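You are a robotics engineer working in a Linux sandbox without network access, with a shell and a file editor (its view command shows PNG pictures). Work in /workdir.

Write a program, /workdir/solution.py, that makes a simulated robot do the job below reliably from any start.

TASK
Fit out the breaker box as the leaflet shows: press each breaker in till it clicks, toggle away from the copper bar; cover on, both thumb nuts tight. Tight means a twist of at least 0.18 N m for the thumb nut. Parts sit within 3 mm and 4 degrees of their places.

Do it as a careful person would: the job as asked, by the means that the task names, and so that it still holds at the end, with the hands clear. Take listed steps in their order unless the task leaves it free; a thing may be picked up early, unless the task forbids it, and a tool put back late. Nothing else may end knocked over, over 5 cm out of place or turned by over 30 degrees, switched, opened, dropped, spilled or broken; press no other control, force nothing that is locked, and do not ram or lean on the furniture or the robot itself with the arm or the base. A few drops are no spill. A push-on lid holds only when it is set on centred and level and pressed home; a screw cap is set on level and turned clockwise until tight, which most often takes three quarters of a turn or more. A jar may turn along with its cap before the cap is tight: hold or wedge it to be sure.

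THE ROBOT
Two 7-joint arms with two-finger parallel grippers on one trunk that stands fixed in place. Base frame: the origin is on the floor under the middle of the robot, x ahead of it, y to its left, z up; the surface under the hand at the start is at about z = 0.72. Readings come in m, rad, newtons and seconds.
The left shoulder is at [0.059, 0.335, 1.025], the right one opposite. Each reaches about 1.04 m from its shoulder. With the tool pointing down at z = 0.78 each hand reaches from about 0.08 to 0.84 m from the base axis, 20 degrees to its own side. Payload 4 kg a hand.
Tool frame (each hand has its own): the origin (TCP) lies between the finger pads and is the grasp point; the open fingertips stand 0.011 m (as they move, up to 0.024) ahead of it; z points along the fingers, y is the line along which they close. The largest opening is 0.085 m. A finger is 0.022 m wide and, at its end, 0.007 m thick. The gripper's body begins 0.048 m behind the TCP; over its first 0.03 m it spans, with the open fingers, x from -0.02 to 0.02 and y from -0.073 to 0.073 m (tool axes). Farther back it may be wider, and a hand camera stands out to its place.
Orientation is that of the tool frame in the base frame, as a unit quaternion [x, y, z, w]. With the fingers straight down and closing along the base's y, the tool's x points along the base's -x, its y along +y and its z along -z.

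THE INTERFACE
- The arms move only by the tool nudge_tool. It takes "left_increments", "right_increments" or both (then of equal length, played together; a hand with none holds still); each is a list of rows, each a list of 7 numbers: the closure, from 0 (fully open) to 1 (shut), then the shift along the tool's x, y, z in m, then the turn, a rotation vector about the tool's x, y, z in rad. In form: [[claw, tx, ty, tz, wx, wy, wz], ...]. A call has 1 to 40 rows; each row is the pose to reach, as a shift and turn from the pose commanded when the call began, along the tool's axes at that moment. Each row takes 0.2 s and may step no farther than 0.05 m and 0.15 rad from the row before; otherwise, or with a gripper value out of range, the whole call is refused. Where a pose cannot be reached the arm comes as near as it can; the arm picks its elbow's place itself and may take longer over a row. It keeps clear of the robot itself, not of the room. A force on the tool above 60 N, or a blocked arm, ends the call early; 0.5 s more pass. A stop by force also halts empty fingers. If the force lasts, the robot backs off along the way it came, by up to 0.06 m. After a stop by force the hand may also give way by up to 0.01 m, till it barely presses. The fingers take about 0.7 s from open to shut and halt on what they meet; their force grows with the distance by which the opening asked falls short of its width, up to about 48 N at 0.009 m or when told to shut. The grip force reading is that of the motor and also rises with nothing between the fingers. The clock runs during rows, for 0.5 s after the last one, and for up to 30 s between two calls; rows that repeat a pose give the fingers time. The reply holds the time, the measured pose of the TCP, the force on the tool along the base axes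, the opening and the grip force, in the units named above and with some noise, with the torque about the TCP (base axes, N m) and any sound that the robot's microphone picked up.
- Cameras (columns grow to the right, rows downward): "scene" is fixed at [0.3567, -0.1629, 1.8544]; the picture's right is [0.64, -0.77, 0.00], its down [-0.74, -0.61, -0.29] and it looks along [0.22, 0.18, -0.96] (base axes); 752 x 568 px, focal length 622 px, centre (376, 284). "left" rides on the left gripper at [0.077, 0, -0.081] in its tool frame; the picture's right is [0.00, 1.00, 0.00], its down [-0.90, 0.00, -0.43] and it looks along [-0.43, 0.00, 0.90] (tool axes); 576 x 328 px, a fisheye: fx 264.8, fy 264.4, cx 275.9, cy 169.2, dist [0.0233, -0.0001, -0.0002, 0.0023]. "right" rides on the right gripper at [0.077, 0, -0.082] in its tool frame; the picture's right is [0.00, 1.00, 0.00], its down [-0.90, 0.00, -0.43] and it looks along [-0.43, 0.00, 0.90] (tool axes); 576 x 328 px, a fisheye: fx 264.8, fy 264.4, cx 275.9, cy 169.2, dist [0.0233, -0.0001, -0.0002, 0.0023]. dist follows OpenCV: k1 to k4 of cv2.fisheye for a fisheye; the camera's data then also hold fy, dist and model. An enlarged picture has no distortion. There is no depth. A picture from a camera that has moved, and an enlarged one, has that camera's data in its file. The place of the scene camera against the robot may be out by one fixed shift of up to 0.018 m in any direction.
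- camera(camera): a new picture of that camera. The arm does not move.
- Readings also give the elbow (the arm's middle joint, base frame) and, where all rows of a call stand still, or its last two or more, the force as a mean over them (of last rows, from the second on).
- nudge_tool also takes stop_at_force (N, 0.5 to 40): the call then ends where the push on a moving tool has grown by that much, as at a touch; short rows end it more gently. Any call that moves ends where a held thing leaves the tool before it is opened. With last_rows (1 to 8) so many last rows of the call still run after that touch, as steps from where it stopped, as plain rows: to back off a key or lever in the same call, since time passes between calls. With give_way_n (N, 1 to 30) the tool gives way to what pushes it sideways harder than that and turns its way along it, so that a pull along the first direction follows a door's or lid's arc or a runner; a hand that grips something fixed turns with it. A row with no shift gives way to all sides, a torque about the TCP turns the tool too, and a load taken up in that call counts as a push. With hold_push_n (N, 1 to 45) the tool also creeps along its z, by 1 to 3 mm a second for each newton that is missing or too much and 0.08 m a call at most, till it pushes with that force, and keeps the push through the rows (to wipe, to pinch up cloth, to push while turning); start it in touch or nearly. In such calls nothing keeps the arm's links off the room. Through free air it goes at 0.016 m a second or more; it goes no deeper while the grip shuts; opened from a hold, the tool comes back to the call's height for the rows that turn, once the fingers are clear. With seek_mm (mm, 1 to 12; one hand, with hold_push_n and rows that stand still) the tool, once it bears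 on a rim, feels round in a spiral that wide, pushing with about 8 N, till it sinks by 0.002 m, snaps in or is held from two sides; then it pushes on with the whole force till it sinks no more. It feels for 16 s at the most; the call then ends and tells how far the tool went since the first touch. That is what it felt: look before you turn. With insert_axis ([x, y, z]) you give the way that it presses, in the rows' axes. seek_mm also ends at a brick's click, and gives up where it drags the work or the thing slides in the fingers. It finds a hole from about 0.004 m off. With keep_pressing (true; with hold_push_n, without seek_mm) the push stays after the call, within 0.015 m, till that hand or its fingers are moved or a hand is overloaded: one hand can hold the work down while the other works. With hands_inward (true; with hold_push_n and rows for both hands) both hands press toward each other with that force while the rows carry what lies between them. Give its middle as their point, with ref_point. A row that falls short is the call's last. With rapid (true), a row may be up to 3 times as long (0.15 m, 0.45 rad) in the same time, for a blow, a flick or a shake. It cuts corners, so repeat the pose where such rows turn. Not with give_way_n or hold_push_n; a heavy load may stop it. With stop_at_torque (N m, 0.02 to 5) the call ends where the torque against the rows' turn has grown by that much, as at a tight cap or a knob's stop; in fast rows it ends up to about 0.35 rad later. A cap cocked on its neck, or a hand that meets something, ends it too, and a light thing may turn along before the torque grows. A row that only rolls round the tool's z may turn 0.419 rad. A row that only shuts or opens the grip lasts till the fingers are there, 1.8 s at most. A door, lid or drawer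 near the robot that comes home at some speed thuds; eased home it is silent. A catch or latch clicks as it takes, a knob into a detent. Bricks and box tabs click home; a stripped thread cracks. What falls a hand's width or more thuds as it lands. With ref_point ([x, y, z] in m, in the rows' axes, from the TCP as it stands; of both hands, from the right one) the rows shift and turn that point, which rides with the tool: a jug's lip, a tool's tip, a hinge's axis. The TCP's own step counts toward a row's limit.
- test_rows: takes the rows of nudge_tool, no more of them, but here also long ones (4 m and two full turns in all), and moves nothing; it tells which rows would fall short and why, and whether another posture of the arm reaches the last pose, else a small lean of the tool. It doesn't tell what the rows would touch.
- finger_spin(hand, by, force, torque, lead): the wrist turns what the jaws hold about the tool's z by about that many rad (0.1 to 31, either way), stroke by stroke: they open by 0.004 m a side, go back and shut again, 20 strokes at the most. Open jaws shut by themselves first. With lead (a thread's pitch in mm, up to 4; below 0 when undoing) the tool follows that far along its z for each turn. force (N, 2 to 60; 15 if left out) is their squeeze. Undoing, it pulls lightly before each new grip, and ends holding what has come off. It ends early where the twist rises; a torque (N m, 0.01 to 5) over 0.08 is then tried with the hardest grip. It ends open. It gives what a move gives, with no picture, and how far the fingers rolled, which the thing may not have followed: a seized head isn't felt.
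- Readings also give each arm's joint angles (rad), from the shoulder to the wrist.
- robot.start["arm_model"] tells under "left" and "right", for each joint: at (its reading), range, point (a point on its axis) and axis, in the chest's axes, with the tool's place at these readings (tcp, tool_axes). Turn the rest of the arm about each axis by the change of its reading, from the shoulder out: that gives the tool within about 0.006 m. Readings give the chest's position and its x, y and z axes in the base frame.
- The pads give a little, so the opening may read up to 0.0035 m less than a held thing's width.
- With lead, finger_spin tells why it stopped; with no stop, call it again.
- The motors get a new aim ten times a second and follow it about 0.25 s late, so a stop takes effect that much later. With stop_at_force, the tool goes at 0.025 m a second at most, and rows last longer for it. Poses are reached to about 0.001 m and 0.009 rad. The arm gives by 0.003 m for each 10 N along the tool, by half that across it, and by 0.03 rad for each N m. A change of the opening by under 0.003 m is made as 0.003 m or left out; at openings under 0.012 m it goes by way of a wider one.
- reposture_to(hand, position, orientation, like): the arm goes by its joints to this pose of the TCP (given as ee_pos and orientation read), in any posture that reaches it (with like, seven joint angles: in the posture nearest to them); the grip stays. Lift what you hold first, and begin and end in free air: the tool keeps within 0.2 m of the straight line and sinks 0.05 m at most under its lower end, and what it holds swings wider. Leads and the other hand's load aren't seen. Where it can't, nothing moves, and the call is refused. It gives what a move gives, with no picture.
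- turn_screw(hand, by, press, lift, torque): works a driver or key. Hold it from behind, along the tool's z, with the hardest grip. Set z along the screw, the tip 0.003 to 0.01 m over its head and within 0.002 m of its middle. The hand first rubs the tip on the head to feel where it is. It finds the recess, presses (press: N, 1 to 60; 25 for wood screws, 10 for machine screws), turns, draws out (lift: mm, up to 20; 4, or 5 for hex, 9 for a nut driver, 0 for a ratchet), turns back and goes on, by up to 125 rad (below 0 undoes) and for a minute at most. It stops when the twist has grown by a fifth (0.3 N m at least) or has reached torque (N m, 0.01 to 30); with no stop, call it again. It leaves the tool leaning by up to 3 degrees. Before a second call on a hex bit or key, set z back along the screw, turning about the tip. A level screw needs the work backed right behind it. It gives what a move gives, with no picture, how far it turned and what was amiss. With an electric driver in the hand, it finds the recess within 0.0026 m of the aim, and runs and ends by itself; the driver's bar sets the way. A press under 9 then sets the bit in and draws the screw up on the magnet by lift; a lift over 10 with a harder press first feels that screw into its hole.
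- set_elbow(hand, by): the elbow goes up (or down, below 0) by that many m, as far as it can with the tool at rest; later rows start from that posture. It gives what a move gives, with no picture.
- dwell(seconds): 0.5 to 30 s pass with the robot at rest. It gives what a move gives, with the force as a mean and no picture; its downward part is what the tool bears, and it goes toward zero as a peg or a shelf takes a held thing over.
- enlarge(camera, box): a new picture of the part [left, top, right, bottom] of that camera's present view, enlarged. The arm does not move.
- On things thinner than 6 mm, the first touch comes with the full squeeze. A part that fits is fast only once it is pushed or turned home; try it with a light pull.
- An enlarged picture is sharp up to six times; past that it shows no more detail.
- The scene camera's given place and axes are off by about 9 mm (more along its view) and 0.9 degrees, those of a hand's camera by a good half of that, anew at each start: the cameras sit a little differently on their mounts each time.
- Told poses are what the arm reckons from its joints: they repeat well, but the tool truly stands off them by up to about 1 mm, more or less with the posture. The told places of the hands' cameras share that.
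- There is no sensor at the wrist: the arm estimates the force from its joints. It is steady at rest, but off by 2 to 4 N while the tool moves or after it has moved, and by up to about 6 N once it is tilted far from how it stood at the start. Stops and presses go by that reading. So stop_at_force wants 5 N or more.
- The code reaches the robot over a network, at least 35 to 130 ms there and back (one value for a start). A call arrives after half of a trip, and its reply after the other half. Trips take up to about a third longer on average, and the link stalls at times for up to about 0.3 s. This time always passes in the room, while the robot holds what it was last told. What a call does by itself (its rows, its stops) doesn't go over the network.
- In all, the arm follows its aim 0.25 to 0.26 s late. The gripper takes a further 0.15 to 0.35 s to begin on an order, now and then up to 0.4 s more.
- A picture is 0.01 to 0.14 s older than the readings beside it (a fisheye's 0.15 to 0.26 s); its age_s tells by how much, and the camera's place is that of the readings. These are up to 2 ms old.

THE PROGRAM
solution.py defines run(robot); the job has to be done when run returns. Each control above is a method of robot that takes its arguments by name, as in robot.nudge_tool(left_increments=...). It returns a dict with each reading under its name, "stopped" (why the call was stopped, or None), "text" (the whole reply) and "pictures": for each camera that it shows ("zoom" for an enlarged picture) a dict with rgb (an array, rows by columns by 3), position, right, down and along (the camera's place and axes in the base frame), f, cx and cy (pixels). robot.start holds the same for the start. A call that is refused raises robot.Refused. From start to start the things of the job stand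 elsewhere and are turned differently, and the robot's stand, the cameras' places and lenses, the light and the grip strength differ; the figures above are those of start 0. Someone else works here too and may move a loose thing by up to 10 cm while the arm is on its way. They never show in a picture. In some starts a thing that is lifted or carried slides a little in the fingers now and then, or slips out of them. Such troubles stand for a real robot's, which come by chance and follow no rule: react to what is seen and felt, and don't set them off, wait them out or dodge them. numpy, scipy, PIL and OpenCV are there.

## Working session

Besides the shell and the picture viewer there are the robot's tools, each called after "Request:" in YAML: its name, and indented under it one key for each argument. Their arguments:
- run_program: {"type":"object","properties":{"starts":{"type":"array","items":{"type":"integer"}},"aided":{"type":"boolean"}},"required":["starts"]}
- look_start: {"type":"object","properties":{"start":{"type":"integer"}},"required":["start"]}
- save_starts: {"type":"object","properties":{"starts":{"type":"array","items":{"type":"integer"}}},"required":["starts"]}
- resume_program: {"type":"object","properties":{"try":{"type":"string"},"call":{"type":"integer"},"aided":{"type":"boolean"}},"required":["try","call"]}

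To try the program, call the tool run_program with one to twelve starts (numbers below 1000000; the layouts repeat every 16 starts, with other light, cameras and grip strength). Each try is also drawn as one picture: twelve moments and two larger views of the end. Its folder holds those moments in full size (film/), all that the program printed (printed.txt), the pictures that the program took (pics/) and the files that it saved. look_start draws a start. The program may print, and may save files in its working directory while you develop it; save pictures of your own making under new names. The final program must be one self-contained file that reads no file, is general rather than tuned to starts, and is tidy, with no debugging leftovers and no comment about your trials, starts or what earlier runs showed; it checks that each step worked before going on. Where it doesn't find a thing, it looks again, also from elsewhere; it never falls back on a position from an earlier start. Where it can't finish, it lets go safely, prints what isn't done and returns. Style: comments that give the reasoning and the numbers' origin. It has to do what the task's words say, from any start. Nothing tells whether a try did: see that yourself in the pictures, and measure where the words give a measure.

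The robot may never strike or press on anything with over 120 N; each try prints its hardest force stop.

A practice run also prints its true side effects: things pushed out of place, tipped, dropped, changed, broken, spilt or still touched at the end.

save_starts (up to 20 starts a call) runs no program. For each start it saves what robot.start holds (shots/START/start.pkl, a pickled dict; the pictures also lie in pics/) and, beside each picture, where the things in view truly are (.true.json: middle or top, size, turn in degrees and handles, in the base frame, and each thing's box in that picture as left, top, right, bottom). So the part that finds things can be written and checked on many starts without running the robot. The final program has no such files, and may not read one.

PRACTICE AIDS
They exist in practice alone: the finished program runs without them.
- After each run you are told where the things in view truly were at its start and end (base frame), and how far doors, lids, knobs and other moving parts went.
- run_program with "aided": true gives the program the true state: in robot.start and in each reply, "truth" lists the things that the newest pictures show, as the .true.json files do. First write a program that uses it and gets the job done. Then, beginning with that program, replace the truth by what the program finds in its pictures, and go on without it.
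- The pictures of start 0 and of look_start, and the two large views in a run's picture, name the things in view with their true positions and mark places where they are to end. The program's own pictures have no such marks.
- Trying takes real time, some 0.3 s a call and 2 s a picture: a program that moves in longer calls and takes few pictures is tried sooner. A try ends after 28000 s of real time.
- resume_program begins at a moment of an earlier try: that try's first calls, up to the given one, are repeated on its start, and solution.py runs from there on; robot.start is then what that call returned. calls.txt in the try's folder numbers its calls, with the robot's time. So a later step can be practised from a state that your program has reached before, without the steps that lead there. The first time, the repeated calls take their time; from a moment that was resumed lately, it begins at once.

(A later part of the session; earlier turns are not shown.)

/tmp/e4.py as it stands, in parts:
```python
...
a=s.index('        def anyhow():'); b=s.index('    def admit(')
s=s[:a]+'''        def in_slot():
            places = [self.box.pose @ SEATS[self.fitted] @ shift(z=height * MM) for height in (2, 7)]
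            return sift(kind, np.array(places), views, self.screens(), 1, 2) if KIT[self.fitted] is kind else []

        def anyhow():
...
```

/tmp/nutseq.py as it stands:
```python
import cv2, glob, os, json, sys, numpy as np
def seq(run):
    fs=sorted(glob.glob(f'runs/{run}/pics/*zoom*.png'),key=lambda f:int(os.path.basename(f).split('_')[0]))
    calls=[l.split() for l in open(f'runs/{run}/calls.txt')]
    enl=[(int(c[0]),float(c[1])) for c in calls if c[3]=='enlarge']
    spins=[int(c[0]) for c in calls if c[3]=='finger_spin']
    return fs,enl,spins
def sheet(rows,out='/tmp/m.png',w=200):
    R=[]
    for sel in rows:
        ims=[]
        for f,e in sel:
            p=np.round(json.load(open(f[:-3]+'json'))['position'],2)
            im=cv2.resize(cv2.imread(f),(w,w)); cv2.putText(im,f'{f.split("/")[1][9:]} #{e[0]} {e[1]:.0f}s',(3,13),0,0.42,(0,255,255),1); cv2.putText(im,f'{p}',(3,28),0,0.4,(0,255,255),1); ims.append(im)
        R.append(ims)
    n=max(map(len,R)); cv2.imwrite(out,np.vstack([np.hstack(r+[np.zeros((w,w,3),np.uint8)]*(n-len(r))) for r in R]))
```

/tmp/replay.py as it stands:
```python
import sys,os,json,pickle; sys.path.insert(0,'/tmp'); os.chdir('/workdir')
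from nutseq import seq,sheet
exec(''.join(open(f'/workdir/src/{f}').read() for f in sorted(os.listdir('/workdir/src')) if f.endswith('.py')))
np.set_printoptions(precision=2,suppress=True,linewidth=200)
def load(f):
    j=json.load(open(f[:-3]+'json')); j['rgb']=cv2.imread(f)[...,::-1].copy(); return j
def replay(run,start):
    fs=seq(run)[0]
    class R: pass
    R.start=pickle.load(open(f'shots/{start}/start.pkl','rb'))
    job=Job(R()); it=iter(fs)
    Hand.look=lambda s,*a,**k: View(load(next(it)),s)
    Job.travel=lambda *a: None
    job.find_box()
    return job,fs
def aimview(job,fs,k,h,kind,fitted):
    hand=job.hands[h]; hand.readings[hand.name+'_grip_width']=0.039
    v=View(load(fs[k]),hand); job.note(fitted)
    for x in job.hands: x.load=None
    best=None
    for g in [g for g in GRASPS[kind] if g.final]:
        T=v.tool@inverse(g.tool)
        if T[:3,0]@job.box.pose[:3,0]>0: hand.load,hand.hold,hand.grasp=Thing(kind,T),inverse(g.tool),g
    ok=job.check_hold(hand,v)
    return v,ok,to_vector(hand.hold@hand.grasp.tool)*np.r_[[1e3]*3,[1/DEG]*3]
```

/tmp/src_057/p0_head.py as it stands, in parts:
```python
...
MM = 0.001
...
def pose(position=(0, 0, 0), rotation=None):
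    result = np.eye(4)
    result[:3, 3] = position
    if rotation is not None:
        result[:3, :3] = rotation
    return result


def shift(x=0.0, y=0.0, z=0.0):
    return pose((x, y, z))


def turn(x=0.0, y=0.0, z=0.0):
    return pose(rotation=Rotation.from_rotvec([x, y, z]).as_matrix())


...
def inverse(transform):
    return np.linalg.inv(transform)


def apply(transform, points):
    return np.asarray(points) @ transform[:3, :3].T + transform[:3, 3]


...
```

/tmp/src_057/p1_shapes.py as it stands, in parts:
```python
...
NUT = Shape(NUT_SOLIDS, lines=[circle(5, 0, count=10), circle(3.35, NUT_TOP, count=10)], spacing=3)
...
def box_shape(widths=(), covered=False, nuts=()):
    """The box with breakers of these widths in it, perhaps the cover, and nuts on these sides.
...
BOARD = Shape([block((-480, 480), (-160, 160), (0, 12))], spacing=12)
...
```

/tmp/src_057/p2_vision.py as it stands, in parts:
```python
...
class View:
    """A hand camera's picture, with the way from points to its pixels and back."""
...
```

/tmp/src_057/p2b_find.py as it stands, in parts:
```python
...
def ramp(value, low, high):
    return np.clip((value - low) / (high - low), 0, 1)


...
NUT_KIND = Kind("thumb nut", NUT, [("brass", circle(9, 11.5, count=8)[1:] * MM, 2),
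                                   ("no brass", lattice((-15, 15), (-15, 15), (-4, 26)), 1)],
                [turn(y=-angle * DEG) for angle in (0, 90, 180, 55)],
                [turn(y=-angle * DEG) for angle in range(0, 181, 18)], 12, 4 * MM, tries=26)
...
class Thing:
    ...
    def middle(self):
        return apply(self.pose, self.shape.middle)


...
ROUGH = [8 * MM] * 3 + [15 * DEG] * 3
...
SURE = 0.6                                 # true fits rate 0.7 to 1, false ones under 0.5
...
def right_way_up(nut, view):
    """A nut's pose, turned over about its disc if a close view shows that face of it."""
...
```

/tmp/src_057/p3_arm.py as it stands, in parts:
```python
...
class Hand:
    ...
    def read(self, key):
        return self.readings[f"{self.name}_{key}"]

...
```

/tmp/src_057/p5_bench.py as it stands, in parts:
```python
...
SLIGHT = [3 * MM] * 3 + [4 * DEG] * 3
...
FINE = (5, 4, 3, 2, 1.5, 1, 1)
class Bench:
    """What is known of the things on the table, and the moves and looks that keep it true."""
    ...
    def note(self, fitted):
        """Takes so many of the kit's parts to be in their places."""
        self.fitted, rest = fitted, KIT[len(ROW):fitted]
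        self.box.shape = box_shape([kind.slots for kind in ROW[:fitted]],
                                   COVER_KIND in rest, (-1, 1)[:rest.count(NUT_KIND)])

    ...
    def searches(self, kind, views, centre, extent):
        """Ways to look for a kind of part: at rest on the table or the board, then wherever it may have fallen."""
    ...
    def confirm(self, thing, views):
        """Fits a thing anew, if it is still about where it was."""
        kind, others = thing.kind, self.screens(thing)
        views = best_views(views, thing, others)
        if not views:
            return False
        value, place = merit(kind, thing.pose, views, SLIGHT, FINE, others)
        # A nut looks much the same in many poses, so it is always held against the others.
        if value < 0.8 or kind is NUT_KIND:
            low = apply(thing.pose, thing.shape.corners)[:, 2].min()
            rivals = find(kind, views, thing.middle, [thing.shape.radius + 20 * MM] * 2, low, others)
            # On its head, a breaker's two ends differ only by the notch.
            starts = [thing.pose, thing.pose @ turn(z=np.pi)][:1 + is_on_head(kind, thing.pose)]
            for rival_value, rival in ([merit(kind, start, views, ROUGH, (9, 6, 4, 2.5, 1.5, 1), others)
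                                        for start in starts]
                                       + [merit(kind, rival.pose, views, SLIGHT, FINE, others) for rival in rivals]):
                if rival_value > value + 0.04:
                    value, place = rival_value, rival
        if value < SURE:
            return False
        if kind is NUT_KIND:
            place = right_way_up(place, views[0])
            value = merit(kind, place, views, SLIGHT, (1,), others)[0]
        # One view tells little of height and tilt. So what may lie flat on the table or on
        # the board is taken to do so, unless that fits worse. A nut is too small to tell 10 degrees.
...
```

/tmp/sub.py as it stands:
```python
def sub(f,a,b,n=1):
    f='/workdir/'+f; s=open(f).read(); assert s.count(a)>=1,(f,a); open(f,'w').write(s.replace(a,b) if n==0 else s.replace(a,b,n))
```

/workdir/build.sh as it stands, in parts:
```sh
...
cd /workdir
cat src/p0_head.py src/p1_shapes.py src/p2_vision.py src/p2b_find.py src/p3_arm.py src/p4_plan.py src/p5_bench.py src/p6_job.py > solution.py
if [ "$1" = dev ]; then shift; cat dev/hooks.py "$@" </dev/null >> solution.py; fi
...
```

```bash
cd /workdir; cat src/p2b_find.py
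```

```text
# ---------------------------------------------------------------------------- finding things

def ramp(value, low, high):
    return np.clip((value - low) / (high - low), 0, 1)


def tint(name, rgb):
    """How well white-balanced pixels go with a colour, from 0 to 1.

    The bounds lie midway between what the pictures show of it and of the things around it.
    """
    r, g, b = np.moveaxis(rgb, -1, 0)
    wood = ramp((r - b) / (r + b + 20), 0.06, 0.12)
    brass = ramp((g - b) / (g + b + 20), 0.18, 0.26) * (r > 0.95 * g)
    return {"wood": lambda: wood,
            "grey": lambda: 1 - wood,
            "black": lambda: np.maximum((1 - wood) * ramp(g, 165, 125), ramp(g, 75, 55)),
            "dark": lambda: (1 - wood) * ramp(g, 110, 70),
            "white": lambda: (1 - wood) * ramp(g, 65, 100),
            "blue": lambda: ramp((b - r) / (b + 20), 0.17, 0.3),
            "green": lambda: ramp((g - np.maximum(r, b)) / (g + 20), 0.06, 0.14),
            "red": lambda: ramp((r - g - 1.5 * np.abs(g - b)) / (r + 20), 0.12, 0.25),
            "copper": lambda: ramp((r - g) / (r + 20), 0.22, 0.32),
            "brass": lambda: brass,
            "no brass": lambda: 1 - brass}[name]()


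def lattice(x, y, z):
    return block(x, y, z) * MM


class Kind:
    """What the things of one sort look like and how they may lie.

    paints: (colour, points that show it, weight); the first one is looked for first.
    rests: the ways it may lie, as turns; leans: the ways it may also have fallen.
    yaws, grain: how many headings to guess, and how far apart.
    tries: how many of the guesses at one spot to fit.
    """

    def __init__(self, name, shape, paints, rests, leans, yaws, grain, tries=12):
        self.name, self.shape, self.paints = name, shape, paints
        self.yaws, self.grain, self.tries = yaws, grain, tries
        self.rests, self.leans = ([shift(z=-apply(way, shape.corners)[:, 2].min()) @ way for way in ways]
                                  for ways in (rests, leans))


ON_SIDES = [turn(y=np.pi / 2), turn(y=-np.pi / 2)]
ON_ENDS = [turn(x=np.pi / 2), turn(x=-np.pi / 2)]
ON_HEAD = [turn(x=angle * DEG) for angle in (134, -141, -162)]     # on two of toggle, nose and shoulder
ANY_WAY_UP = [turn(*swing(unit(up), (0, 0, 1))) if up[:2].any() else turn(x=np.pi * (up[2] < 0))
              for up in block(*[(-1, -0.4, 0, 0.4, 1)] * 3) if np.abs(up).max() == 1]


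def breaker_kind(name, slots, body, toggle):
    sides = np.array([-1, 1]) * (slots * PITCH / 2 - 4)
    inside = np.vstack([lattice(sides, (-33, -11, 11, 33), (13, 29, 46)),
                        lattice(sides, (-32, -8, 16), (4,)), lattice(sides, (-16, 14), (58,))])
    paints = [(toggle, lattice(sides - np.sign(sides) * 3.5, (-12, -8), (72,)), 1), (body, inside, 3)]
    kind = Kind(name, breaker_shape(slots, body == "white"), paints,
                [np.eye(4), *ON_SIDES, *ON_ENDS], ANY_WAY_UP, 24, 4 * MM)
    kind.slots = slots
    # On its head it hides the toggle. It is then known by its case, most of all by the base.
    paints = [(body, lattice(sides, (-32, -16, 0, 16), (1,)), 2), (body, inside, 1)]
    kind.on_head = Kind(name, kind.shape, paints, ON_HEAD, [], 24, 4 * MM, tries=20)
    return kind


DOUBLE = breaker_kind("double breaker", 2, "black", "green")
GROUND_FAULT = breaker_kind("ground-fault breaker", 1, "white", "red")
SINGLE = breaker_kind("single breaker", 1, "black", "blue")
# From left to right, as the leaflet shows.
ROW = [DOUBLE, GROUND_FAULT, SINGLE, SINGLE, GROUND_FAULT, SINGLE, SINGLE]

NUT_KIND = Kind("thumb nut", NUT, [("brass", circle(9, 11.5, count=8)[1:] * MM, 2),
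                                   ("no brass", lattice((-15, 15), (-15, 15), (-4, 26)), 1)],
                [turn(y=-angle * DEG) for angle in (0, 90, 180, 55)],
                [turn(y=-angle * DEG) for angle in range(0, 181, 18)], 12, 4 * MM, tries=26)
COVER_KIND = Kind("cover", COVER, [
    ("dark", lattice((-22, 0, 22), (HANDLE_Y,), (20,)), 1),
    ("dark", lattice((-22, 0, 22), (-HANDLE_Y,), (20,)), 1),
    ("white", lattice((-145, -105, -65, 65, 105, 145), (-75, -30, 30, 75), (PLATE,)), 3),
    ("wood", lattice((-80, -40, 0, 40, 80), (0,), (PLATE,)), 1)], [np.eye(4)],
    [turn(x * DEG, y * DEG) for x, y in ((0, 13), (0, 24), (22, 0), (33, 0), (45, 0), (15, 13), (-15, 13))], 72, 8 * MM)
BOX_KIND = Kind("box", BOX, [
    ("copper", lattice(np.arange(-96, 97, 24), (29.5,), (20,)), 2),
    ("dark", lattice(np.arange(-96, 97, 48), (-25, 5), (SEAT,)), 1),
    ("grey", lattice((-143, -70, 0, 70, 143), (-73, 73), (BOX_TOP,)), 1)], [np.eye(4)], [], 72, 8 * MM)

# The parts in the order in which they go in, and their poses in the box.
KIT = [*ROW, COVER_KIND, NUT_KIND, NUT_KIND]
SEATS = [*(shift(*slot_seat(sum(kind.slots for kind in ROW[:k]), ROW[k].slots) * MM) for k in range(len(ROW))),
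         shift(z=BOX_TOP * MM), *(shift(side * STUD_X * MM, 0, NUT_SEAT * MM) for side in (-1, 1))]


class Thing:
    def __init__(self, kind, place, shape=None):
        self.kind, self.pose = kind, place
        self.shape = shape or kind.shape

    @property
    def middle(self):
        return apply(self.pose, self.shape.middle)


def colour_at(views, colour, points, others=()):
    """The colour's match at the points in each view, and whether that view shows them."""
    flat = points.reshape(-1, 3)
    values, seen = np.zeros((2, len(views), len(flat)), np.float32)
    for k, view in enumerate(views):
        if colour not in view.tints:
            view.tints[colour] = tint(colour, view.rgb * view.hand.balance)
        column, row = np.clip(np.rint(view.project(flat)).astype(int), 0, view.size - 1).T
        seen[k] = view.unblocked[row, column] & (view.shows(flat, others) if others else True)
        values[k] = view.tints[colour][row, column] * seen[k]
    shape = (len(views), *points.shape[:-1])
    return values.reshape(shape), seen.reshape(shape)


def likeness(kind, places, views, others=()):
    """How well the colours in the views go with a thing at each of the poses, from 0 to 1."""
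    total = 0
    for colour, points, weight in kind.paints:
        world = points @ places[:, :3, :3].transpose(0, 2, 1) + places[:, None, :3, 3]
        values, seen = colour_at(views, colour, world, others)
        total += weight * values.sum(axis=(0, 2)) / np.maximum(seen.sum(axis=(0, 2)), len(points) / 2)
    return total / sum(weight for *_, weight in kind.paints)


def spread(centre, extent, grain, level):
    """A level grid of points within the extent of the centre."""
    axes = [np.arange(c - e, c + e, grain) for c, e in zip(centre, extent)]
    return np.stack(np.meshgrid(*axes, [level]), axis=-1).reshape(-1, 3)


def peaks(grid, votes, least, radius):
    """The middles of the clusters of points with at least so many votes, the strongest first."""
    grid, votes = grid[votes > least], votes[votes > least]
    while len(grid):
        distances = np.linalg.norm(grid - grid[votes.argmax()], axis=1)
        yield grid[(distances < 0.8 * radius) & (votes > votes.max() - 0.4)].mean(axis=0)
        grid, votes = grid[distances > radius], votes[distances > radius]


def guesses(kind, views, centre, extent, level, others, rests):
    """Poses within the extent of the centre that the colours allow, the likeliest first."""
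    colour, points, _ = kind.paints[0]
    found, scores = [np.empty((0, 4, 4))], [[]]
    for rest in rests:
        # The mark is the first paint's uppermost part, which the thing itself is least apt to hide.
        marks = apply(rest, points)
        mark = marks[marks[:, 2] > marks[:, 2].max() - 5 * MM].mean(axis=0)
        grid = spread(centre, extent, kind.grain, level + mark[2])
        grid = grid[colour_at(views, colour, grid)[0].max(axis=0) > 0.5]
        values, seen = colour_at(views, colour, grid, others)
        # Even so, it may show in no more than a quarter of the views.
        grid = grid[values.sum(axis=0) > 0.24 * np.maximum(seen.sum(axis=0), 1)]
        if len(grid) == 0:
            continue
        round_from_above = kind.shape is NUT and abs(rest[2, 2]) > 0.99
        for yaw in np.linspace(0, 2 * np.pi, 1 if round_from_above else kind.yaws, endpoint=False):
            places = np.tile(turn(z=yaw) @ shift(*-mark) @ rest, (len(grid), 1, 1))
            places[:, :3, 3] += grid
            found.append(places)
            scores.append(likeness(kind, places, views))
    scores = np.concatenate(scores)
    order = np.argsort(-scores)
    return np.vstack(found)[order[scores[order] > 0.55]]


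def tumbled_guesses(kind, views, centre, extent, table, things, others, known):
    """Poses in which a thing may have come to lie on other things, the likeliest first.

    Two views have to agree on where its mark is. It is turned every way about that, and
    has to touch what lies under it, give or take the 10 mm that a guess may be off.
    known: the poses of its like, whose marks are not to be taken for its own.
    """
    colour, points, _ = kind.paints[0]
    mark = points.mean(axis=0)
    ground = spread(centre, extent, kind.grain, table)
    # The seated breakers' toggles are 0.1 m over the table.
    layers = (ground + (0, 0, height) for height in np.arange(kind.grain, 0.1 + 1.3 * kind.shape.radius, kind.grain))
    grid = np.vstack([layer[colour_at(views, colour, layer)[0].sum(axis=0) > 1.2] for layer in layers])
    values, seen = colour_at(views, colour, grid, others)
    for k, view in enumerate(views):       # the leaflet's pictures show the parts too
        seen[k] *= view.shows(view.behind(grid, table), [thing for thing in things if thing.shape is LEAFLET])
    for (k, view), place in product(enumerate(views), known):
        eye = view.camera[:3, 3]
        miss = np.linalg.norm(np.cross(unit(grid - eye), apply(place, mark) - eye), axis=1)
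        seen[k] *= miss > np.linalg.norm(points[0] - mark) + 6 * MM
    turns = np.array([turn(z=yaw) @ pose(rotation=lean[:3, :3]) @ shift(*-mark)
                      for yaw in np.linspace(0, 2 * np.pi, kind.yaws, endpoint=False) for lean in kind.leans])
    found, skin, middle = [np.empty((0, 4, 4))], kind.shape.skin[::5], kind.shape.middle
    core = middle + (skin - middle) * np.maximum(1 - 20 * MM / np.ptp(kind.shape.bounds, axis=0), 0)
    for spot in islice(peaks(grid, np.sum((values - 0.2) * seen, axis=0), 0.9, 25 * MM), 8):
        places, terrain = shift(*spot) @ turns, Terrain(things, table, spot[2] + 5 * MM)
        places = places[terrain.headroom(places, core)[0] > -2 * MM]
        places = places[terrain.headroom(places, skin)[0] < 8 * MM]
        scores = likeness(kind, places, views)
        found.append(places[np.argsort(-scores)[:np.sum(scores > 0.5)]])
    return np.vstack(found)


def stray_spots(colour, views, centre, extent, table, others):
    """Where a patch of 20 mm shows a colour, as high up as a standing breaker's top, against the bare table."""
    grid = spread(centre, extent, 7 * MM, table + 62 * MM)
    values, seen = colour_at(views, colour, grid[:, None] + lattice((-7, 0, 7), (-7, 0, 7), (0,)))
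    for k, view in enumerate(views):
        ground = view.behind(grid, table)
        on_table = np.all(np.abs(ground[:, :2] - centre) < extent - 20 * MM, axis=1)
        seen[k] *= (on_table & view.shows(ground, others))[:, None]
    return islice(peaks(grid, np.sum((values - 0.3) * seen, axis=0).mean(axis=1), 0.4, 50 * MM), 6)


# How far a guess may be off. What lies over the board's edge leans by up to 20 degrees.
ROUGH = [8 * MM] * 3 + [15 * DEG] * 3
ROUGH_LEVEL = [15 * MM, 15 * MM, 6 * MM, 0.1 * DEG, 0.1 * DEG, 10 * DEG]
SURE = 0.6                                 # true fits rate 0.7 to 1, false ones under 0.5


def is_on_head(kind, place):
    return kind in ROW and bool(place[2, 2] < -0.5)


def merit(kind, place, views, leeway, reaches, others):
    """Fits a pose, and rates it by its edges.

    The colours only have to go along, as a thing hides up to a third of its own paints,
    and a white breaker's sides mirror the wood.
    """
    place, support = fit(kind.shape, place, views, leeway, reaches, others)
    if is_on_head(kind, place):
        kind = kind.on_head
    enough = 0.45 if kind.shape is GROUND_FAULT.shape else 0.65
    colours = ramp(likeness(kind, place[None], views, others)[0], 0.2, enough)
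    if kind is NUT_KIND:                   # brass may glare white, and nothing else has its shape
        colours = max(colours, ramp(support, 0.8, 0.9))
    return support * colours, place


def right_way_up(nut, view):
    """A nut's pose, turned over about its disc if a close view shows that face of it."""
    over, sight = shift(z=(HUB + NUT_TOP) * MM) @ turn(x=np.pi), view.camera[:3, 3] - nut[:3, 3]
    facing = nut[:3, 2] @ unit(sight)
    plain = nut if facing > 0 else nut @ over
    bore, sink = (fit(rim, place, [view], [0.3 * MM] * 3 + [0.1 * DEG] * 3, (1, 1))[1]
                  for rim, place in ((BORE, plain), (COUNTERSINK, plain @ over)))
    if abs(facing) < 0.5 or view.focal[0] * MM / np.linalg.norm(sight) < 2 or max(bore, sink) < 0.6:
        return nut
    # The bore's edge shows from both sides, the countersink's rates 0.5 at most on the wrong one.
    return plain if bore > sink + 0.25 else plain @ over


def best_views(views, thing, others):
    """The three nearest views that show a third of a thing, or else the last one."""
    points = apply(thing.pose, thing.shape.skin[::20])
    return sorted((view for view in views if view.shows(points, others).mean() > 0.33),
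                  key=lambda view: np.linalg.norm(view.camera[:3, 3] - thing.middle))[:3] or views[-1:]


def find(kind, views, centre, extent, level, others=()):
    """The things of a kind that the views show at rest near the centre, at about a level."""
    places = guesses(kind, views, centre[:2], extent, level, others, kind.rests)
    return sift(kind, places, views, others, 1, kind.tries)


def sift(kind, places, views, others, most, patience, jostles=0):
    """The things that the views show at about some of these poses, the surest first.

    most: how many there can be; five more spots than that are tried, with so many poses each.
    jostles: how often the best fits are tried anew from close by, as clutter may have misled them.
    """
    leeway, chance = ROUGH_LEVEL if kind is BOX_KIND else ROUGH, np.random.default_rng(0)
    mark, results, kept = kind.paints[0][1].mean(axis=0), [], []
    for _ in range(most + 5):
        if len(places) == 0:
            break
        # Take the guesses round the best one's mark, and of those each way of lying once.
        marks = places[:, :3, :3] @ mark + places[:, :3, 3]
        near = np.linalg.norm((marks - marks[0])[:, :2], axis=1) < 16 * MM
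        group, places, tries = places[near], places[~near], []
        while len(group) and len(tries) < patience:
            tries.append(group[0])
            group = group[np.sum(group[:, :3, :3] * group[0, :3, :3], axis=(1, 2)) < 1 + 2 * np.cos(20 * DEG)]
        useful = best_views(views, Thing(kind, tries[0]), others)
        coarse = (22, 14) * (kind is COVER_KIND) + (9, 6, 4, 2.5)      # a few degrees are much at its ends
        rated = [merit(kind, place, useful, leeway, coarse, others) for place in tries]
        rated = [merit(kind, place, useful, leeway, (4, 3, 2, 1.5, 1.5), others)
                 for _, place in sorted(rated, key=lambda pair: -pair[0])[:4 + jostles]]
        for left in range(jostles, 0, -1):
            rated.sort(key=lambda pair: -pair[0])
            for k, (value, place) in enumerate(rated[:left + 2]):
                guess = moved(place, chance.normal(0, [2.5 * MM] * 3 + [6 * DEG] * 3), mark)
                rated[k] = max(rated[k], merit(kind, guess, useful, leeway, (6, 4, 3, 2, 1.5, 1.5), others),
                               key=lambda pair: pair[0])
        results += [(value, Thing(kind, place)) for value, place in rated if value > SURE]
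        kept = []
        for value, thing in sorted(results, key=lambda pair: -pair[0]):
            if not any(overlap(thing, other) for other in (*kept, *others)):
                kept.append(thing)
        if jostles and len(kept) >= most:  # such a search is slow, so it ends as soon as it can
            break
    return kept


def overlap(a, b):
    """Whether two things would take up the same room."""
    inner = a.shape.middle + 0.6 * (a.shape.skin - a.shape.middle)
    return np.mean(b.shape.depths(apply(inverse(b.pose) @ a.pose, inner)).min(axis=1) < 0) > 0.05
```

```bash
cd /workdir; cat > /tmp/b.py <<'E'
exec(open('/tmp/replay.py').read())
def d(T): 
    return f"mid {apply(T,NUT.middle)*1e3} tilt {np.degrees(np.arccos(np.clip(T[2,2],-1,1))):.0f}"
_m=merit; M=[]
def merit(*a,**k):
    r=_m(*a,**k); M.append(r); return r
for run,st,h,groups,c in (('058_start122',122,1,[(173,174,175,176),(177,178,179,180),(197,198,199,200)],(0.71,-0.33)),('058_start131',131,1,[(172,173,174,175),(176,177,178,179,180,181),(182,183,184,185)],(0.38,-0.07))):
    job,fs=replay(run,st); job.note(9); print('table',job.table)
    job.board=Thing(None,job.box.pose@shift(0.04,0.045,-0.012),BOARD); job.fixed.append(job.board)
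    hand=job.hands[h]
    for g in groups:
        V=[View(load(fs[k]),hand) for k in g]
        job.loose=[]
        t=next(iter(job.searches(NUT_KIND,V[:2],np.array(c),np.array([.1,.1]))[0]()))
        print(g,'found',d(t.pose)); job.loose=[t]
        print('  admit',job.confirm(t,V[:2]),d(t.pose))
        for v,k in zip(V[2:],g[2:]):
            M.clear(); r=job.confirm(t,[v])
            print('  ',k,r,d(t.pose)); 
            for val,T in M[:1]+M[-4:]: print('         ',round(val,2),d(T))
E
python3 /tmp/b.py
```

```text
table 0.7194464112908274
(173, 174, 175, 176) found mid [ 704.46 -328.48  734.98] tilt 1
  admit True mid [ 704.44 -328.66  735.04] tilt 0
   175 True mid [ 705.09 -328.57  740.1 ] tilt 180
          0.92 mid [ 705.02 -328.58  735.26] tilt 1
          0.73 mid [ 707.97 -324.92  731.9 ] tilt 21
          0.8 mid [ 707.36 -323.42  729.5 ] tilt 22
          0.87 mid [ 705.04 -328.61  740.31] tilt 180
          0.89 mid [ 705.09 -328.57  740.1 ] tilt 180
   176 True mid [ 703.53 -329.79  740.08] tilt 180
          0.9 mid [ 703.51 -329.83  740.3 ] tilt 180
          0.88 mid [ 704.67 -327.63  735.1 ] tilt 163
          0.93 mid [ 703.53 -329.78  735.14] tilt 0
          0.9 mid [ 703.48 -329.87  740.46] tilt 180
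          0.91 mid [ 703.53 -329.79  740.08] tilt 180
(177, 178, 179, 180) found mid [ 704.19 -329.05  734.5 ] tilt 2
  admit True mid [ 704.34 -328.82  734.56] tilt 0
   179 True mid [ 703.85 -328.93  740.12] tilt 180
          0.94 mid [ 703.9  -328.92  735.27] tilt 1
          0.94 mid [ 703.97 -328.91  735.46] tilt 1
          0.96 mid [ 703.87 -328.89  735.26] tilt 0
          0.89 mid [ 703.95 -328.87  740.45] tilt 180
          0.89 mid [ 703.85 -328.93  740.12] tilt 180
   180 True mid [ 703.69 -330.09  740.  ] tilt 180
          0.92 mid [ 703.69 -330.08  740.05] tilt 180
          0.89 mid [ 704.96 -327.39  733.69] tilt 166
          0.96 mid [ 705.05 -325.74  728.73] tilt 19
          0.92 mid [ 703.68 -330.11  740.13] tilt 180
          0.92 mid [ 703.69 -330.09  740.  ] tilt 180
(197, 198, 199, 200) found mid [ 704.28 -329.48  733.54] tilt 2
  admit True mid [ 704.32 -329.27  733.66] tilt 0
   199 True mid [ 704.76 -328.6   740.03] tilt 180
          0.93 mid [ 704.75 -328.49  734.81] tilt 0
          0.75 mid [ 704.11 -323.97  731.92] tilt 20
          0.84 mid [ 703.92 -322.13  727.15] tilt 23
          0.87 mid [ 704.76 -328.62  740.12] tilt 180
          0.88 mid [ 704.76 -328.6   740.03] tilt 180
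   200 True mid [ 703.97 -329.63  740.05] tilt 180
          0.77 mid [ 704.06 -329.53  739.82] tilt 179
          0.92 mid [ 704.31 -328.95  738.35] tilt 175
          0.97 mid [ 704.39 -328.78  734.7 ] tilt 7
          0.91 mid [ 704.18 -329.25  739.56] tilt 174
          0.88 mid [ 703.97 -329.63  740.05] tilt 180
table 0.7196707844306587
(172, 173, 174, 175) found mid [381.59 -76.39 722.35] tilt 1
  admit True mid [381.66 -76.5  722.29] tilt 0
   174 True mid [383.53 -69.2  720.33] tilt 40
          0.11 mid [382.34 -77.37 722.85] tilt 0
          0.11 mid [397.75 -64.09 722.67] tilt 167
          0.32 mid [382.65 -70.28 717.39] tilt 36
          0.85 mid [383.53 -69.2  720.33] tilt 40
          0.82 mid [383.66 -69.17 720.02] tilt 40
   175 True mid [380.27 -74.17 719.91] tilt 160
          0.26 mid [383.25 -68.26 720.08] tilt 42
          0.28 mid [379.33 -85.39 724.61] tilt 70
          0.18 mid [381.65 -68.91 717.98] tilt 35
          0.9 mid [378.74 -73.44 715.21] tilt 20
          0.8 mid [380.28 -74.09 719.81] tilt 160
(176, 177, 178, 179, 180, 181) found mid [386.47 -76.36 722.35] tilt 2
  admit True mid [386.57 -76.57 722.25] tilt 0
   178 True mid [386.11 -81.67 727.42] tilt 180
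          0.13 mid [386.72 -77.85 722.49] tilt 1
          0.93 mid [384.8  -81.63 719.3 ] tilt 1
          0.92 mid [384.8  -81.63 719.22] tilt 1
          0.88 mid [384.93 -81.68 724.48] tilt 179
          0.88 mid [386.11 -81.67 727.42] tilt 180
   179 True mid [387.1  -77.26 728.2 ] tilt 180
          0.84 mid [387.11 -77.3  728.32] tilt 180
          0.54 mid [385.03 -76.96 722.7 ] tilt 140
          0.74 mid [384.53 -72.78 719.39] tilt 66
          0.84 mid [387.11 -77.27 728.31] tilt 180
          0.84 mid [387.1  -77.26 728.2 ] tilt 180
   180 True mid [389.11 -70.58 727.39] tilt 180
          0.23 mid [387.32 -75.07 727.36] tilt 179
          0.33 mid [389.85 -75.08 722.53] tilt 144
          0.93 mid [390.19 -71.27 718.88] tilt 3
          0.88 mid [390.25 -71.24 724.04] tilt 179
          0.88 mid [389.11 -70.58 727.39] tilt 180
   181 True mid [385.6  -74.75 722.24] tilt 161
          0.24 mid [387.9  -70.87 727.4 ] tilt 178
          0.24 mid [376.7  -66.51 719.08] tilt 167
          0.08 mid [390.21 -71.19 725.48] tilt 169
          0.92 mid [385.38 -73.11 717.52] tilt 19
          0.82 mid [385.66 -74.73 722.27] tilt 161
(182, 183, 184, 185) found mid [386.93 -76.52 723.25] tilt 3
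  admit True mid [386.57 -76.55 723.11] tilt 0
   184 True mid [386.55 -76.48 728.4 ] tilt 180
          0.91 mid [386.58 -76.56 723.65] tilt 0
          0.91 mid [386.62 -76.5  723.59] tilt 1
          0.91 mid [386.61 -76.59 723.73] tilt 1
          0.87 mid [386.64 -76.65 728.89] tilt 180
          0.87 mid [386.55 -76.48 728.4 ] tilt 180
   185 True mid [386.95 -76.86 728.06] tilt 180
          0.84 mid [386.97 -76.95 728.28] tilt 180
          0.67 mid [384.99 -74.71 725.13] tilt 156
          0.88 mid [386.83 -76.63 722.3 ] tilt 0
          0.85 mid [386.86 -76.73 727.57] tilt 179
          0.84 mid [386.95 -76.86 728.06] tilt 180
```

```bash
cd /workdir; python3 - <<'E'
import sys; sys.path.insert(0,'/tmp')
from sub import sub
sub('src/p5_bench.py','''        """Fits a thing anew, if it is still about where it was."""
        kind, others''','''        """Fits a thing anew, if it is still about where it was."""
        def rate(start, leeway, reaches):
            value, place = merit(kind, start, views, leeway, reaches, others)
            if kind is NUT_KIND and value > SURE:      # a pose that hides the faint hub would rate too well
                place = right_way_up(place, views[0])
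                value = max(merit(kind, place, views, SLIGHT, (1,), others)[0], SURE)
            return value, place

        kind, others''')
sub('src/p5_bench.py','''        value, place = merit(kind, thing.pose, views, SLIGHT, FINE, others)
''','''        value, place = rate(thing.pose, SLIGHT, FINE)
''')
sub('src/p5_bench.py','''            for rival_value, rival in ([merit(kind, start, views, ROUGH, (9, 6, 4, 2.5, 1.5, 1), others)
                                        for start in starts]
                                       + [merit(kind, rival.pose, views, SLIGHT, FINE, others) for rival in rivals]):
''','''            for rival_value, rival in ([rate(start, ROUGH, (9, 6, 4, 2.5, 1.5, 1)) for start in starts]
                                       + [rate(rival.pose, SLIGHT, FINE) for rival in rivals]):
''')
sub('src/p5_bench.py','''        if kind is NUT_KIND:
            place = right_way_up(place, views[0])
            value = merit(kind, place, views, SLIGHT, (1,), others)[0]
''','')
E
sed -n '/    def confirm/,/        return True/p' src/p5_bench.py; ls dev; ls runs/*/log.pkl | wc -l; du -sh runs; nproc; grep -ln "log.pkl" dev/* tools/*
```

```text
    def confirm(self, thing, views):
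        """Fits a thing anew, if it is still about where it was."""
        def rate(start, leeway, reaches):
            value, place = merit(kind, start, views, leeway, reaches, others)
            if kind is NUT_KIND and value > SURE:      # a pose that hides the faint hub would rate too well
                place = right_way_up(place, views[0])
                value = max(merit(kind, place, views, SLIGHT, (1,), others)[0], SURE)
            return value, place

        kind, others = thing.kind, self.screens(thing)
        views = best_views(views, thing, others)
        if not views:
            return False
        value, place = rate(thing.pose, SLIGHT, FINE)
        # A nut looks much the same in many poses, so it is always held against the others.
        if value < 0.8 or kind is NUT_KIND:
            low = apply(thing.pose, thing.shape.corners)[:, 2].min()
            rivals = find(kind, views, thing.middle, [thing.shape.radius + 20 * MM] * 2, low, others)
            # On its head, a breaker's two ends differ only by the notch.
            starts = [thing.pose, thing.pose @ turn(z=np.pi)][:1 + is_on_head(kind, thing.pose)]
            for rival_value, rival in ([rate(start, ROUGH, (9, 6, 4, 2.5, 1.5, 1)) for start in starts]
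                                       + [rate(rival.pose, SLIGHT, FINE) for rival in rivals]):
                if rival_value > value + 0.04:
                    value, place = rival_value, rival
        if value < SURE:
            return False
        # One view tells little of height and tilt. So what may lie flat on the table or on
        # the board is taken to do so, unless that fits worse. A nut is too small to tell 10 degrees.
        lean, allowance = (13, 0.15) if kind is NUT_KIND else (8, 0.04)
        for rest in kind.rests:
            level = turn(*swing(place[:3, :3] @ rest[2, :3], (0, 0, 1)))
            if gap(level, np.eye(4))[1] < lean * DEG:
                flat = moved(place, to_vector(level), thing.shape.middle)
                low = apply(flat, thing.shape.corners)[:, 2].min()
                floor = min((self.table, self.table + 12 * MM), key=lambda z: abs(z - low))
                flat = shift(z=(floor - low) * (abs(floor - low) < 4.5 * MM)) @ flat
                flat_value, flat = merit(kind, flat, views, FLAT, (3, 2, 1.5, 1), others)
                place = flat if flat_value > value - allowance else place
        thing.pose = place
        return True
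after.py
base0.py
cases.py
collect.py
cover.py
drops.py
drops2.py
drops3.py
fall.py
falls1.pkl
falls2.pkl
head_off.py
heads.py
hooks.py
lib.py
lib_head.txt
meas.py
mounts.pkl
nutreach.py
off.py
rescue.py
100
8.9G	runs
2
dev/base0.py
dev/collect.py
dev/hooks.py
dev/lib.py
dev/meas.py
tools/dump.py
```

```bash
cd /workdir; cat > /tmp/reg.py <<'E'
import sys,os,glob,pickle,types
def build(d):
    g={}; exec(''.join(open(f'{d}/{f}').read() for f in sorted(os.listdir(d)) if f.endswith('.py')),g); return types.SimpleNamespace(**g)
O,N=build('/tmp/src_057'),build('/workdir/src')
import numpy as np,cv2
np.set_printoptions(precision=1,suppress=True,linewidth=200)
def run(M,e,k):
    hand=types.SimpleNamespace(lens=e['lens'],mount=e['mount'],balance=e['balance'],read=lambda _:e['width'],load=None)
    pic=dict(e['pic']); pic['rgb']=cv2.imdecode(pic['jpg'],1); v=M.View(pic,hand)
    b=M.Bench.__new__(M.Bench); b.hands=[hand]; K={x.name:x for x in (*M.KIT,M.BOX_KIND)}
    T=[M.Thing(K.get(n),p.copy(),{'board':M.BOARD,'leaflet':M.LEAFLET,'wall':M.WALL}.get(n)) for n,p in e['things']]
    b.fixed=[t for t in T if t.kind in (None,M.BOX_KIND)]; b.loose=[t for t in T if t not in b.fixed]; b.box,b.board=b.fixed[:2]
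    b.table=b.box.pose[2,3]-0.012; b.box.shape=M.box_shape(e['widths'],*e['extra'])
    t=T[k]; r=b.confirm(t,[v]); return r,t.middle*1e3,round(float(np.degrees(np.arccos(np.clip(t.pose[2,2],-1,1)))))
n=0; tilts={}
for f in sorted(glob.glob('runs/0[2-5]*/log.pkl'))[int(sys.argv[1])::2]:
    try: L=pickle.load(open(f,'rb'))
    except Exception: continue
    for i,e in enumerate(L):
        if e['who'][-2] not in ('come_over','grip') or 'extra' not in e or e['pic']['f']<1000: continue
        ray=np.array(e['pic']['along']); eye=np.array(e['pic']['position'])
        ks=[(np.linalg.norm(np.cross(p[:3,3]-eye,ray)),k) for k,(nm,p) in enumerate(e['things']) if nm=='thumb nut']
        if not ks or min(ks)[0]>0.02: continue
        k=min(ks)[1]; a,b=run(O,e,k),run(N,e,k); n+=1; tilts[round(b[2],-1)]=tilts.get(round(b[2],-1),0)+1
        if a[0]!=b[0] or abs(a[2]-b[2])>5 or np.linalg.norm(a[1]-b[1])>1.5:
            tr=[np.array(t['middle'])*1e3 for t in (e.get('truth') or []) if 'nut' in t.get('name','') and 'middle' in t]
            print(f[5:-8],i,'old',*a,'new',*b,'true',tr,flush=True)
print(n,tilts)
E
(python3 /tmp/reg.py 0 > /tmp/r0.txt 2>&1 &  python3 /tmp/reg.py 1 > /tmp/r1.txt 2>&1; wait); cat /tmp/r0.txt /tmp/r1.txt | cut -c1-220
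```

```text
77 {0: 71, 60: 2, 90: 4}
81 {0: 67, 180: 5, 60: 1, 20: 1, 90: 7}
```

```bash
cd /workdir; cat > /tmp/b.py <<'E'
import sys
src=open('/tmp/replay.py').read()
if sys.argv[1]=='old': src=src.replace('/workdir/src','/tmp/src_057')
exec(src)
rng=np.random.default_rng(1)
for run,st,h,ks,c in (('058_start122',122,1,(156,176,180,184,188,192,196,200),(704.4,-328.8,740)),('058_start131',131,1,(175,179,181,185),(386.7,-76.7,728.2))):
    job,fs=replay(run,st); job.note(9)
    job.board=Thing(None,job.box.pose@shift(0.04,0.045,-0.012),BOARD); job.fixed.append(job.board)
    for k in ks:
        v=View(load(fs[k]),job.hands[h]); out=[]
        for _ in range(8):
            t=Thing(NUT_KIND,shift(*np.array(c)*MM+rng.normal(0,0.7*MM,3)*[1,1,0.2])@turn(z=rng.uniform(0,7))@turn(x=np.pi)@shift(*-NUT.middle)); job.loose=[t]
            r=job.confirm(t,[v]); out.append(f"{np.degrees(np.arccos(np.clip(t.pose[2,2],-1,1))):.0f}/{t.middle[2]*1e3-c[2]:.0f}" if r else 'lost')
        print(sys.argv[1],st,k,*out)
E
(python3 /tmp/b.py old > /tmp/r0.txt 2>&1 &  python3 /tmp/b.py new > /tmp/r1.txt 2>&1; wait); cat /tmp/r0.txt /tmp/r1.txt
```

```text
old 122 156 20/-12 180/0 20/-12 20/-12 20/-12 21/-13 180/0 20/-13
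old 122 176 19/-10 180/-0 180/-0 21/-13 160/-7 19/-11 20/-12 20/-12
old 122 180 19/-12 21/-12 20/-13 19/-12 19/-11 19/-12 19/-11 19/-12
old 122 184 20/-12 19/-11 180/-0 180/0 160/-7 21/-10 20/-12 18/-9
old 122 188 160/-7 160/-7 20/-12 160/-7 20/-12 20/-13 160/-7 19/-11
old 122 192 20/-12 19/-10 19/-9 160/-8 20/-12 20/-12 20/-11 20/-12
old 122 196 20/-12 20/-12 20/-12 20/-12 21/-13 20/-12 20/-11 180/0
old 122 200 180/0 180/0 180/0 180/0 180/0 180/0 180/0 0/-6
old 131 175 19/-13 19/-12 20/-13 180/-0 19/-12 180/-0 180/-0 20/-13
old 131 179 20/-13 180/-0 19/-11 19/-12 20/-12 20/-13 20/-12 18/-10
old 131 181 180/-0 19/-12 19/-13 20/-13 20/-13 21/-13 180/-0 161/-6
old 131 185 20/-11 180/-0 180/-0 20/-11 20/-12 0/-7 20/-12 20/-12
new 122 156 20/-12 180/0 14/-11 20/-12 13/-8 21/-13 180/0 20/-13
new 122 176 19/-10 180/-0 16/-11 21/-13 13/-11 19/-11 20/-12 20/-12
new 122 180 19/-12 15/-11 20/-13 18/-10 19/-11 15/-11 19/-11 19/-12
new 122 184 20/-12 13/-11 180/-0 180/-0 180/0 21/-10 20/-12 18/-9
new 122 188 13/-9 180/-0 20/-12 12/-12 12/-8 180/-0 180/-0 16/-7
new 122 192 20/-12 14/-10 14/-12 180/0 20/-12 20/-12 14/-11 20/-12
new 122 196 20/-12 16/-11 20/-12 20/-12 21/-13 20/-12 20/-11 180/0
new 122 200 180/-0 180/-0 180/0 180/-0 180/0 180/-0 180/-0 0/-6
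new 131 175 19/-13 19/-12 20/-13 180/-0 19/-12 180/-0 180/-0 20/-13
new 131 179 20/-13 180/-0 19/-11 19/-12 20/-12 20/-13 20/-12 18/-10
new 131 181 180/-0 19/-12 19/-13 20/-13 14/-10 21/-13 180/-0 180/-0
new 131 185 20/-11 180/-0 180/-0 20/-11 20/-12 0/-7 20/-12 20/-12
```

```bash
cd /workdir; cp /tmp/src_057/p5_bench.py src/p5_bench.py; python3 - <<'E'
import sys; sys.path.insert(0,'/tmp')
from sub import sub
sub('src/p5_bench.py','''                if rival_value > value + 0.04:
                    value, place = rival_value, rival
''','''                lead = rival_value - self.handicap(kind, rival) - (value - self.handicap(kind, place))
                if rival_value > SURE and lead > 0.04:
                    value, place = rival_value, rival
''')
sub('src/p5_bench.py','''    def confirm(self, thing, views):
''','''    def handicap(self, kind, place):
        """What a pose loses by reaching into the table or the board, beyond the 2.5 mm that a fit may be off.

        Such a pose may well fit better than the true one, as it can hide a nut's faint hub.
        """
        skin = apply(place, kind.shape.skin)
        inside = BOARD.bounds[1, :2] - np.abs(apply(inverse(self.board.pose), skin)[:, :2])
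        ground = self.table + 12 * MM * (inside.min(axis=1) > 10 * MM)
        return 0.25 * ramp(np.max(ground - skin[:, 2]), 2.5 * MM, 7.5 * MM)

    def confirm(self, thing, views):
''')
E
python3 /tmp/b.py new
python3 - <<'E'
s=open('/tmp/reg.py').read()
s=s.replace(" or e['pic']['f']<1000","").replace("if nm=='thumb nut']","if nm in ('thumb nut','cover') or 'breaker' in nm]").replace("np.cross(p[:3,3]-eye,ray)","np.cross(O.apply(p,{x.name:x for x in O.KIT}[nm].shape.middle)-eye,ray)").replace("min(ks)[0]>0.02","min(ks)[0]>0.04").replace("print(f[5:-8],i,","print(f[5:-8],i,e['things'][k][0],")
s=s.replace("t=T[k]; r=","t=T[k]; r=").replace("'nut' in t.get('name','') and 'middle' in t]","'middle' in t and np.linalg.norm(np.array(t['middle'])*1e3-b[1])<25]")
open('/tmp/reg.py','w').write(s)
E
(timeout 500 python3 /tmp/reg.py 0 > /tmp/r0.txt 2>&1 &  timeout 500 python3 /tmp/reg.py 1 > /tmp/r1.txt 2>&1; wait); cat /tmp/r0.txt /tmp/r1.txt | cut -c1-220
```

```text
new 122 156 180/0 180/0 180/0 180/-0 180/0 180/-0 180/0 180/0
new 122 176 180/0 180/-0 180/-0 180/0 180/0 180/-0 180/0 180/0
new 122 180 180/-0 180/-0 180/0 180/-0 180/-0 180/0 180/-0 180/-0
new 122 184 180/-0 180/0 180/-0 180/-0 180/0 180/0 180/0 180/-0
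new 122 188 180/0 180/-0 180/0 180/-0 180/0 180/-0 180/-0 180/0
new 122 192 180/-0 180/-0 180/-0 180/0 180/-0 180/0 180/-0 180/0
new 122 196 180/0 180/-0 180/0 180/0 180/0 180/0 180/0 180/0
new 122 200 180/-0 180/-0 180/0 180/-0 180/0 180/-0 180/-0 180/0
new 131 175 180/-0 180/-0 180/-0 180/-0 180/-0 180/-0 180/-0 180/-0
new 131 179 180/-0 180/-0 180/-0 180/-0 180/-0 180/-0 180/-0 180/-0
new 131 181 180/-0 180/-0 180/-0 180/-0 180/-0 180/-0 180/-0 180/-0
new 131 185 180/-0 180/-0 180/-0 180/-0 180/-0 180/-0 180/-0 180/-0
818 {100: 25, 90: 483, 0: 276, 80: 16, 110: 1, 20: 6, 70: 1, 10: 3, 30: 1, 50: 2, 60: 3, 150: 1}
034_start50 96 thumb nut old True [ 813.2 -268.   735.2] 15 new True [ 815.5 -265.8  739.7] 0 true []
742 {90: 410, 0: 271, 100: 30, 180: 8, 60: 3, 80: 11, 40: 1, 140: 1, 10: 3, 20: 1, 110: 2, 160: 1}
```

```bash
cd /workdir; cp -r src /tmp/src_059; python3 - <<'E'
import sys; sys.path.insert(0,'/tmp')
from nutseq import *
fs,enl,sp=seq('058_start124')
J=[json.load(open(f[:-3]+'json')) for f in fs]
print(' | '.join(f"{k}:{e[1]:.0f}s {np.round(np.array(j['position'])*100).astype(int).tolist()}".replace(' ','').replace('s[',' [') for k,(j,e) in enumerate(zip(J,enl)) if k<85))
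sel=[(f,e) for f,e,j in list(zip(fs,enl,J))[:85] if j['position'][1]>0.15 and j['position'][0]>0.5][:18]
sheet([sel[i:i+6] for i in range(0,len(sel),6)],w=310)
E
```

```text
0:0 [34,20,116] | 1:0 [36,-15,114] | 2:8 [50,-7,104] | 3:12 [58,2,104] | 4:15 [68,-2,104] | 5:26 [50,-7,104] | 6:30 [58,-17,104] | 7:33 [68,-12,104] | 8:39 [63,38,106] | 9:42 [63,25,106] | 10:44 [63,12,106] | 11:53 [63,-1,106] | 12:56 [62,-14,106] | 13:58 [62,-27,106] | 14:61 [62,-40,106] | 15:64 [63,-53,106] | 16:90 [36,31,101] | 17:93 [52,34,102] | 18:96 [78,34,102] | 19:101 [31,21,102] | 20:104 [52,21,102] | 21:109 [78,21,102] | 22:113 [31,8,102] | 23:116 [52,8,102] | 24:121 [78,8,102] | 25:131 [31,-5,102] | 26:134 [52,-5,102] | 27:138 [78,-5,102] | 28:143 [31,-18,102] | 29:146 [52,-18,102] | 30:151 [78,-18,102] | 31:155 [36,-28,101] | 32:158 [52,-31,102] | 33:162 [78,-31,102] | 34:166 [37,-44,101] | 35:169 [52,-44,102] | 36:173 [78,-44,102] | 37:178 [31,-57,102] | 38:181 [52,-57,102] | 39:184 [73,-54,101] | 40:202 [72,34,98] | 41:205 [54,27,98] | 42:208 [40,34,98] | 43:212 [72,21,98] | 44:215 [54,14,98] | 45:218 [39,18,98] | 46:222 [72,8,98] | 47:225 [54,1,98] | 48:228 [34,1,98] | 49:238 [72,-5,98] | 50:241 [54,2,98] | 51:244 [34,2,98] | 52:249 [72,-18,98] | 53:252 [54,-11,98] | 54:254 [39,-11,97] | 55:259 [72,-31,98] | 56:262 [54,-24,98] | 57:265 [39,-28,98] | 58:269 [70,-41,97] | 59:272 [50,-38,98] | 60:275 [39,-41,98] | 61:279 [73,-54,98] | 62:282 [58,-51,98] | 63:284 [42,-53,97] | 64:323 [67,34,105] | 65:326 [67,21,105] | 66:328 [67,8,105] | 67:339 [67,-5,105] | 68:341 [67,-18,105] | 69:344 [67,-31,105] | 70:346 [67,-44,105] | 71:349 [67,-57,105] | 72:370 [71,51,85] | 73:381 [71,30,92] | 74:391 [70,30,87] | 75:403 [49,13,104] | 76:406 [46,-3,99] | 77:412 [53,18,94] | 78:421 [52,16,91] | 79:437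 [43,10,104] | 80:440 [40,-6,99] | 81:453 [49,-1,96] | 82:462 [49,-1,91] | 83:466 [59,-7,99] | 84:470 [59,-7,92]
```

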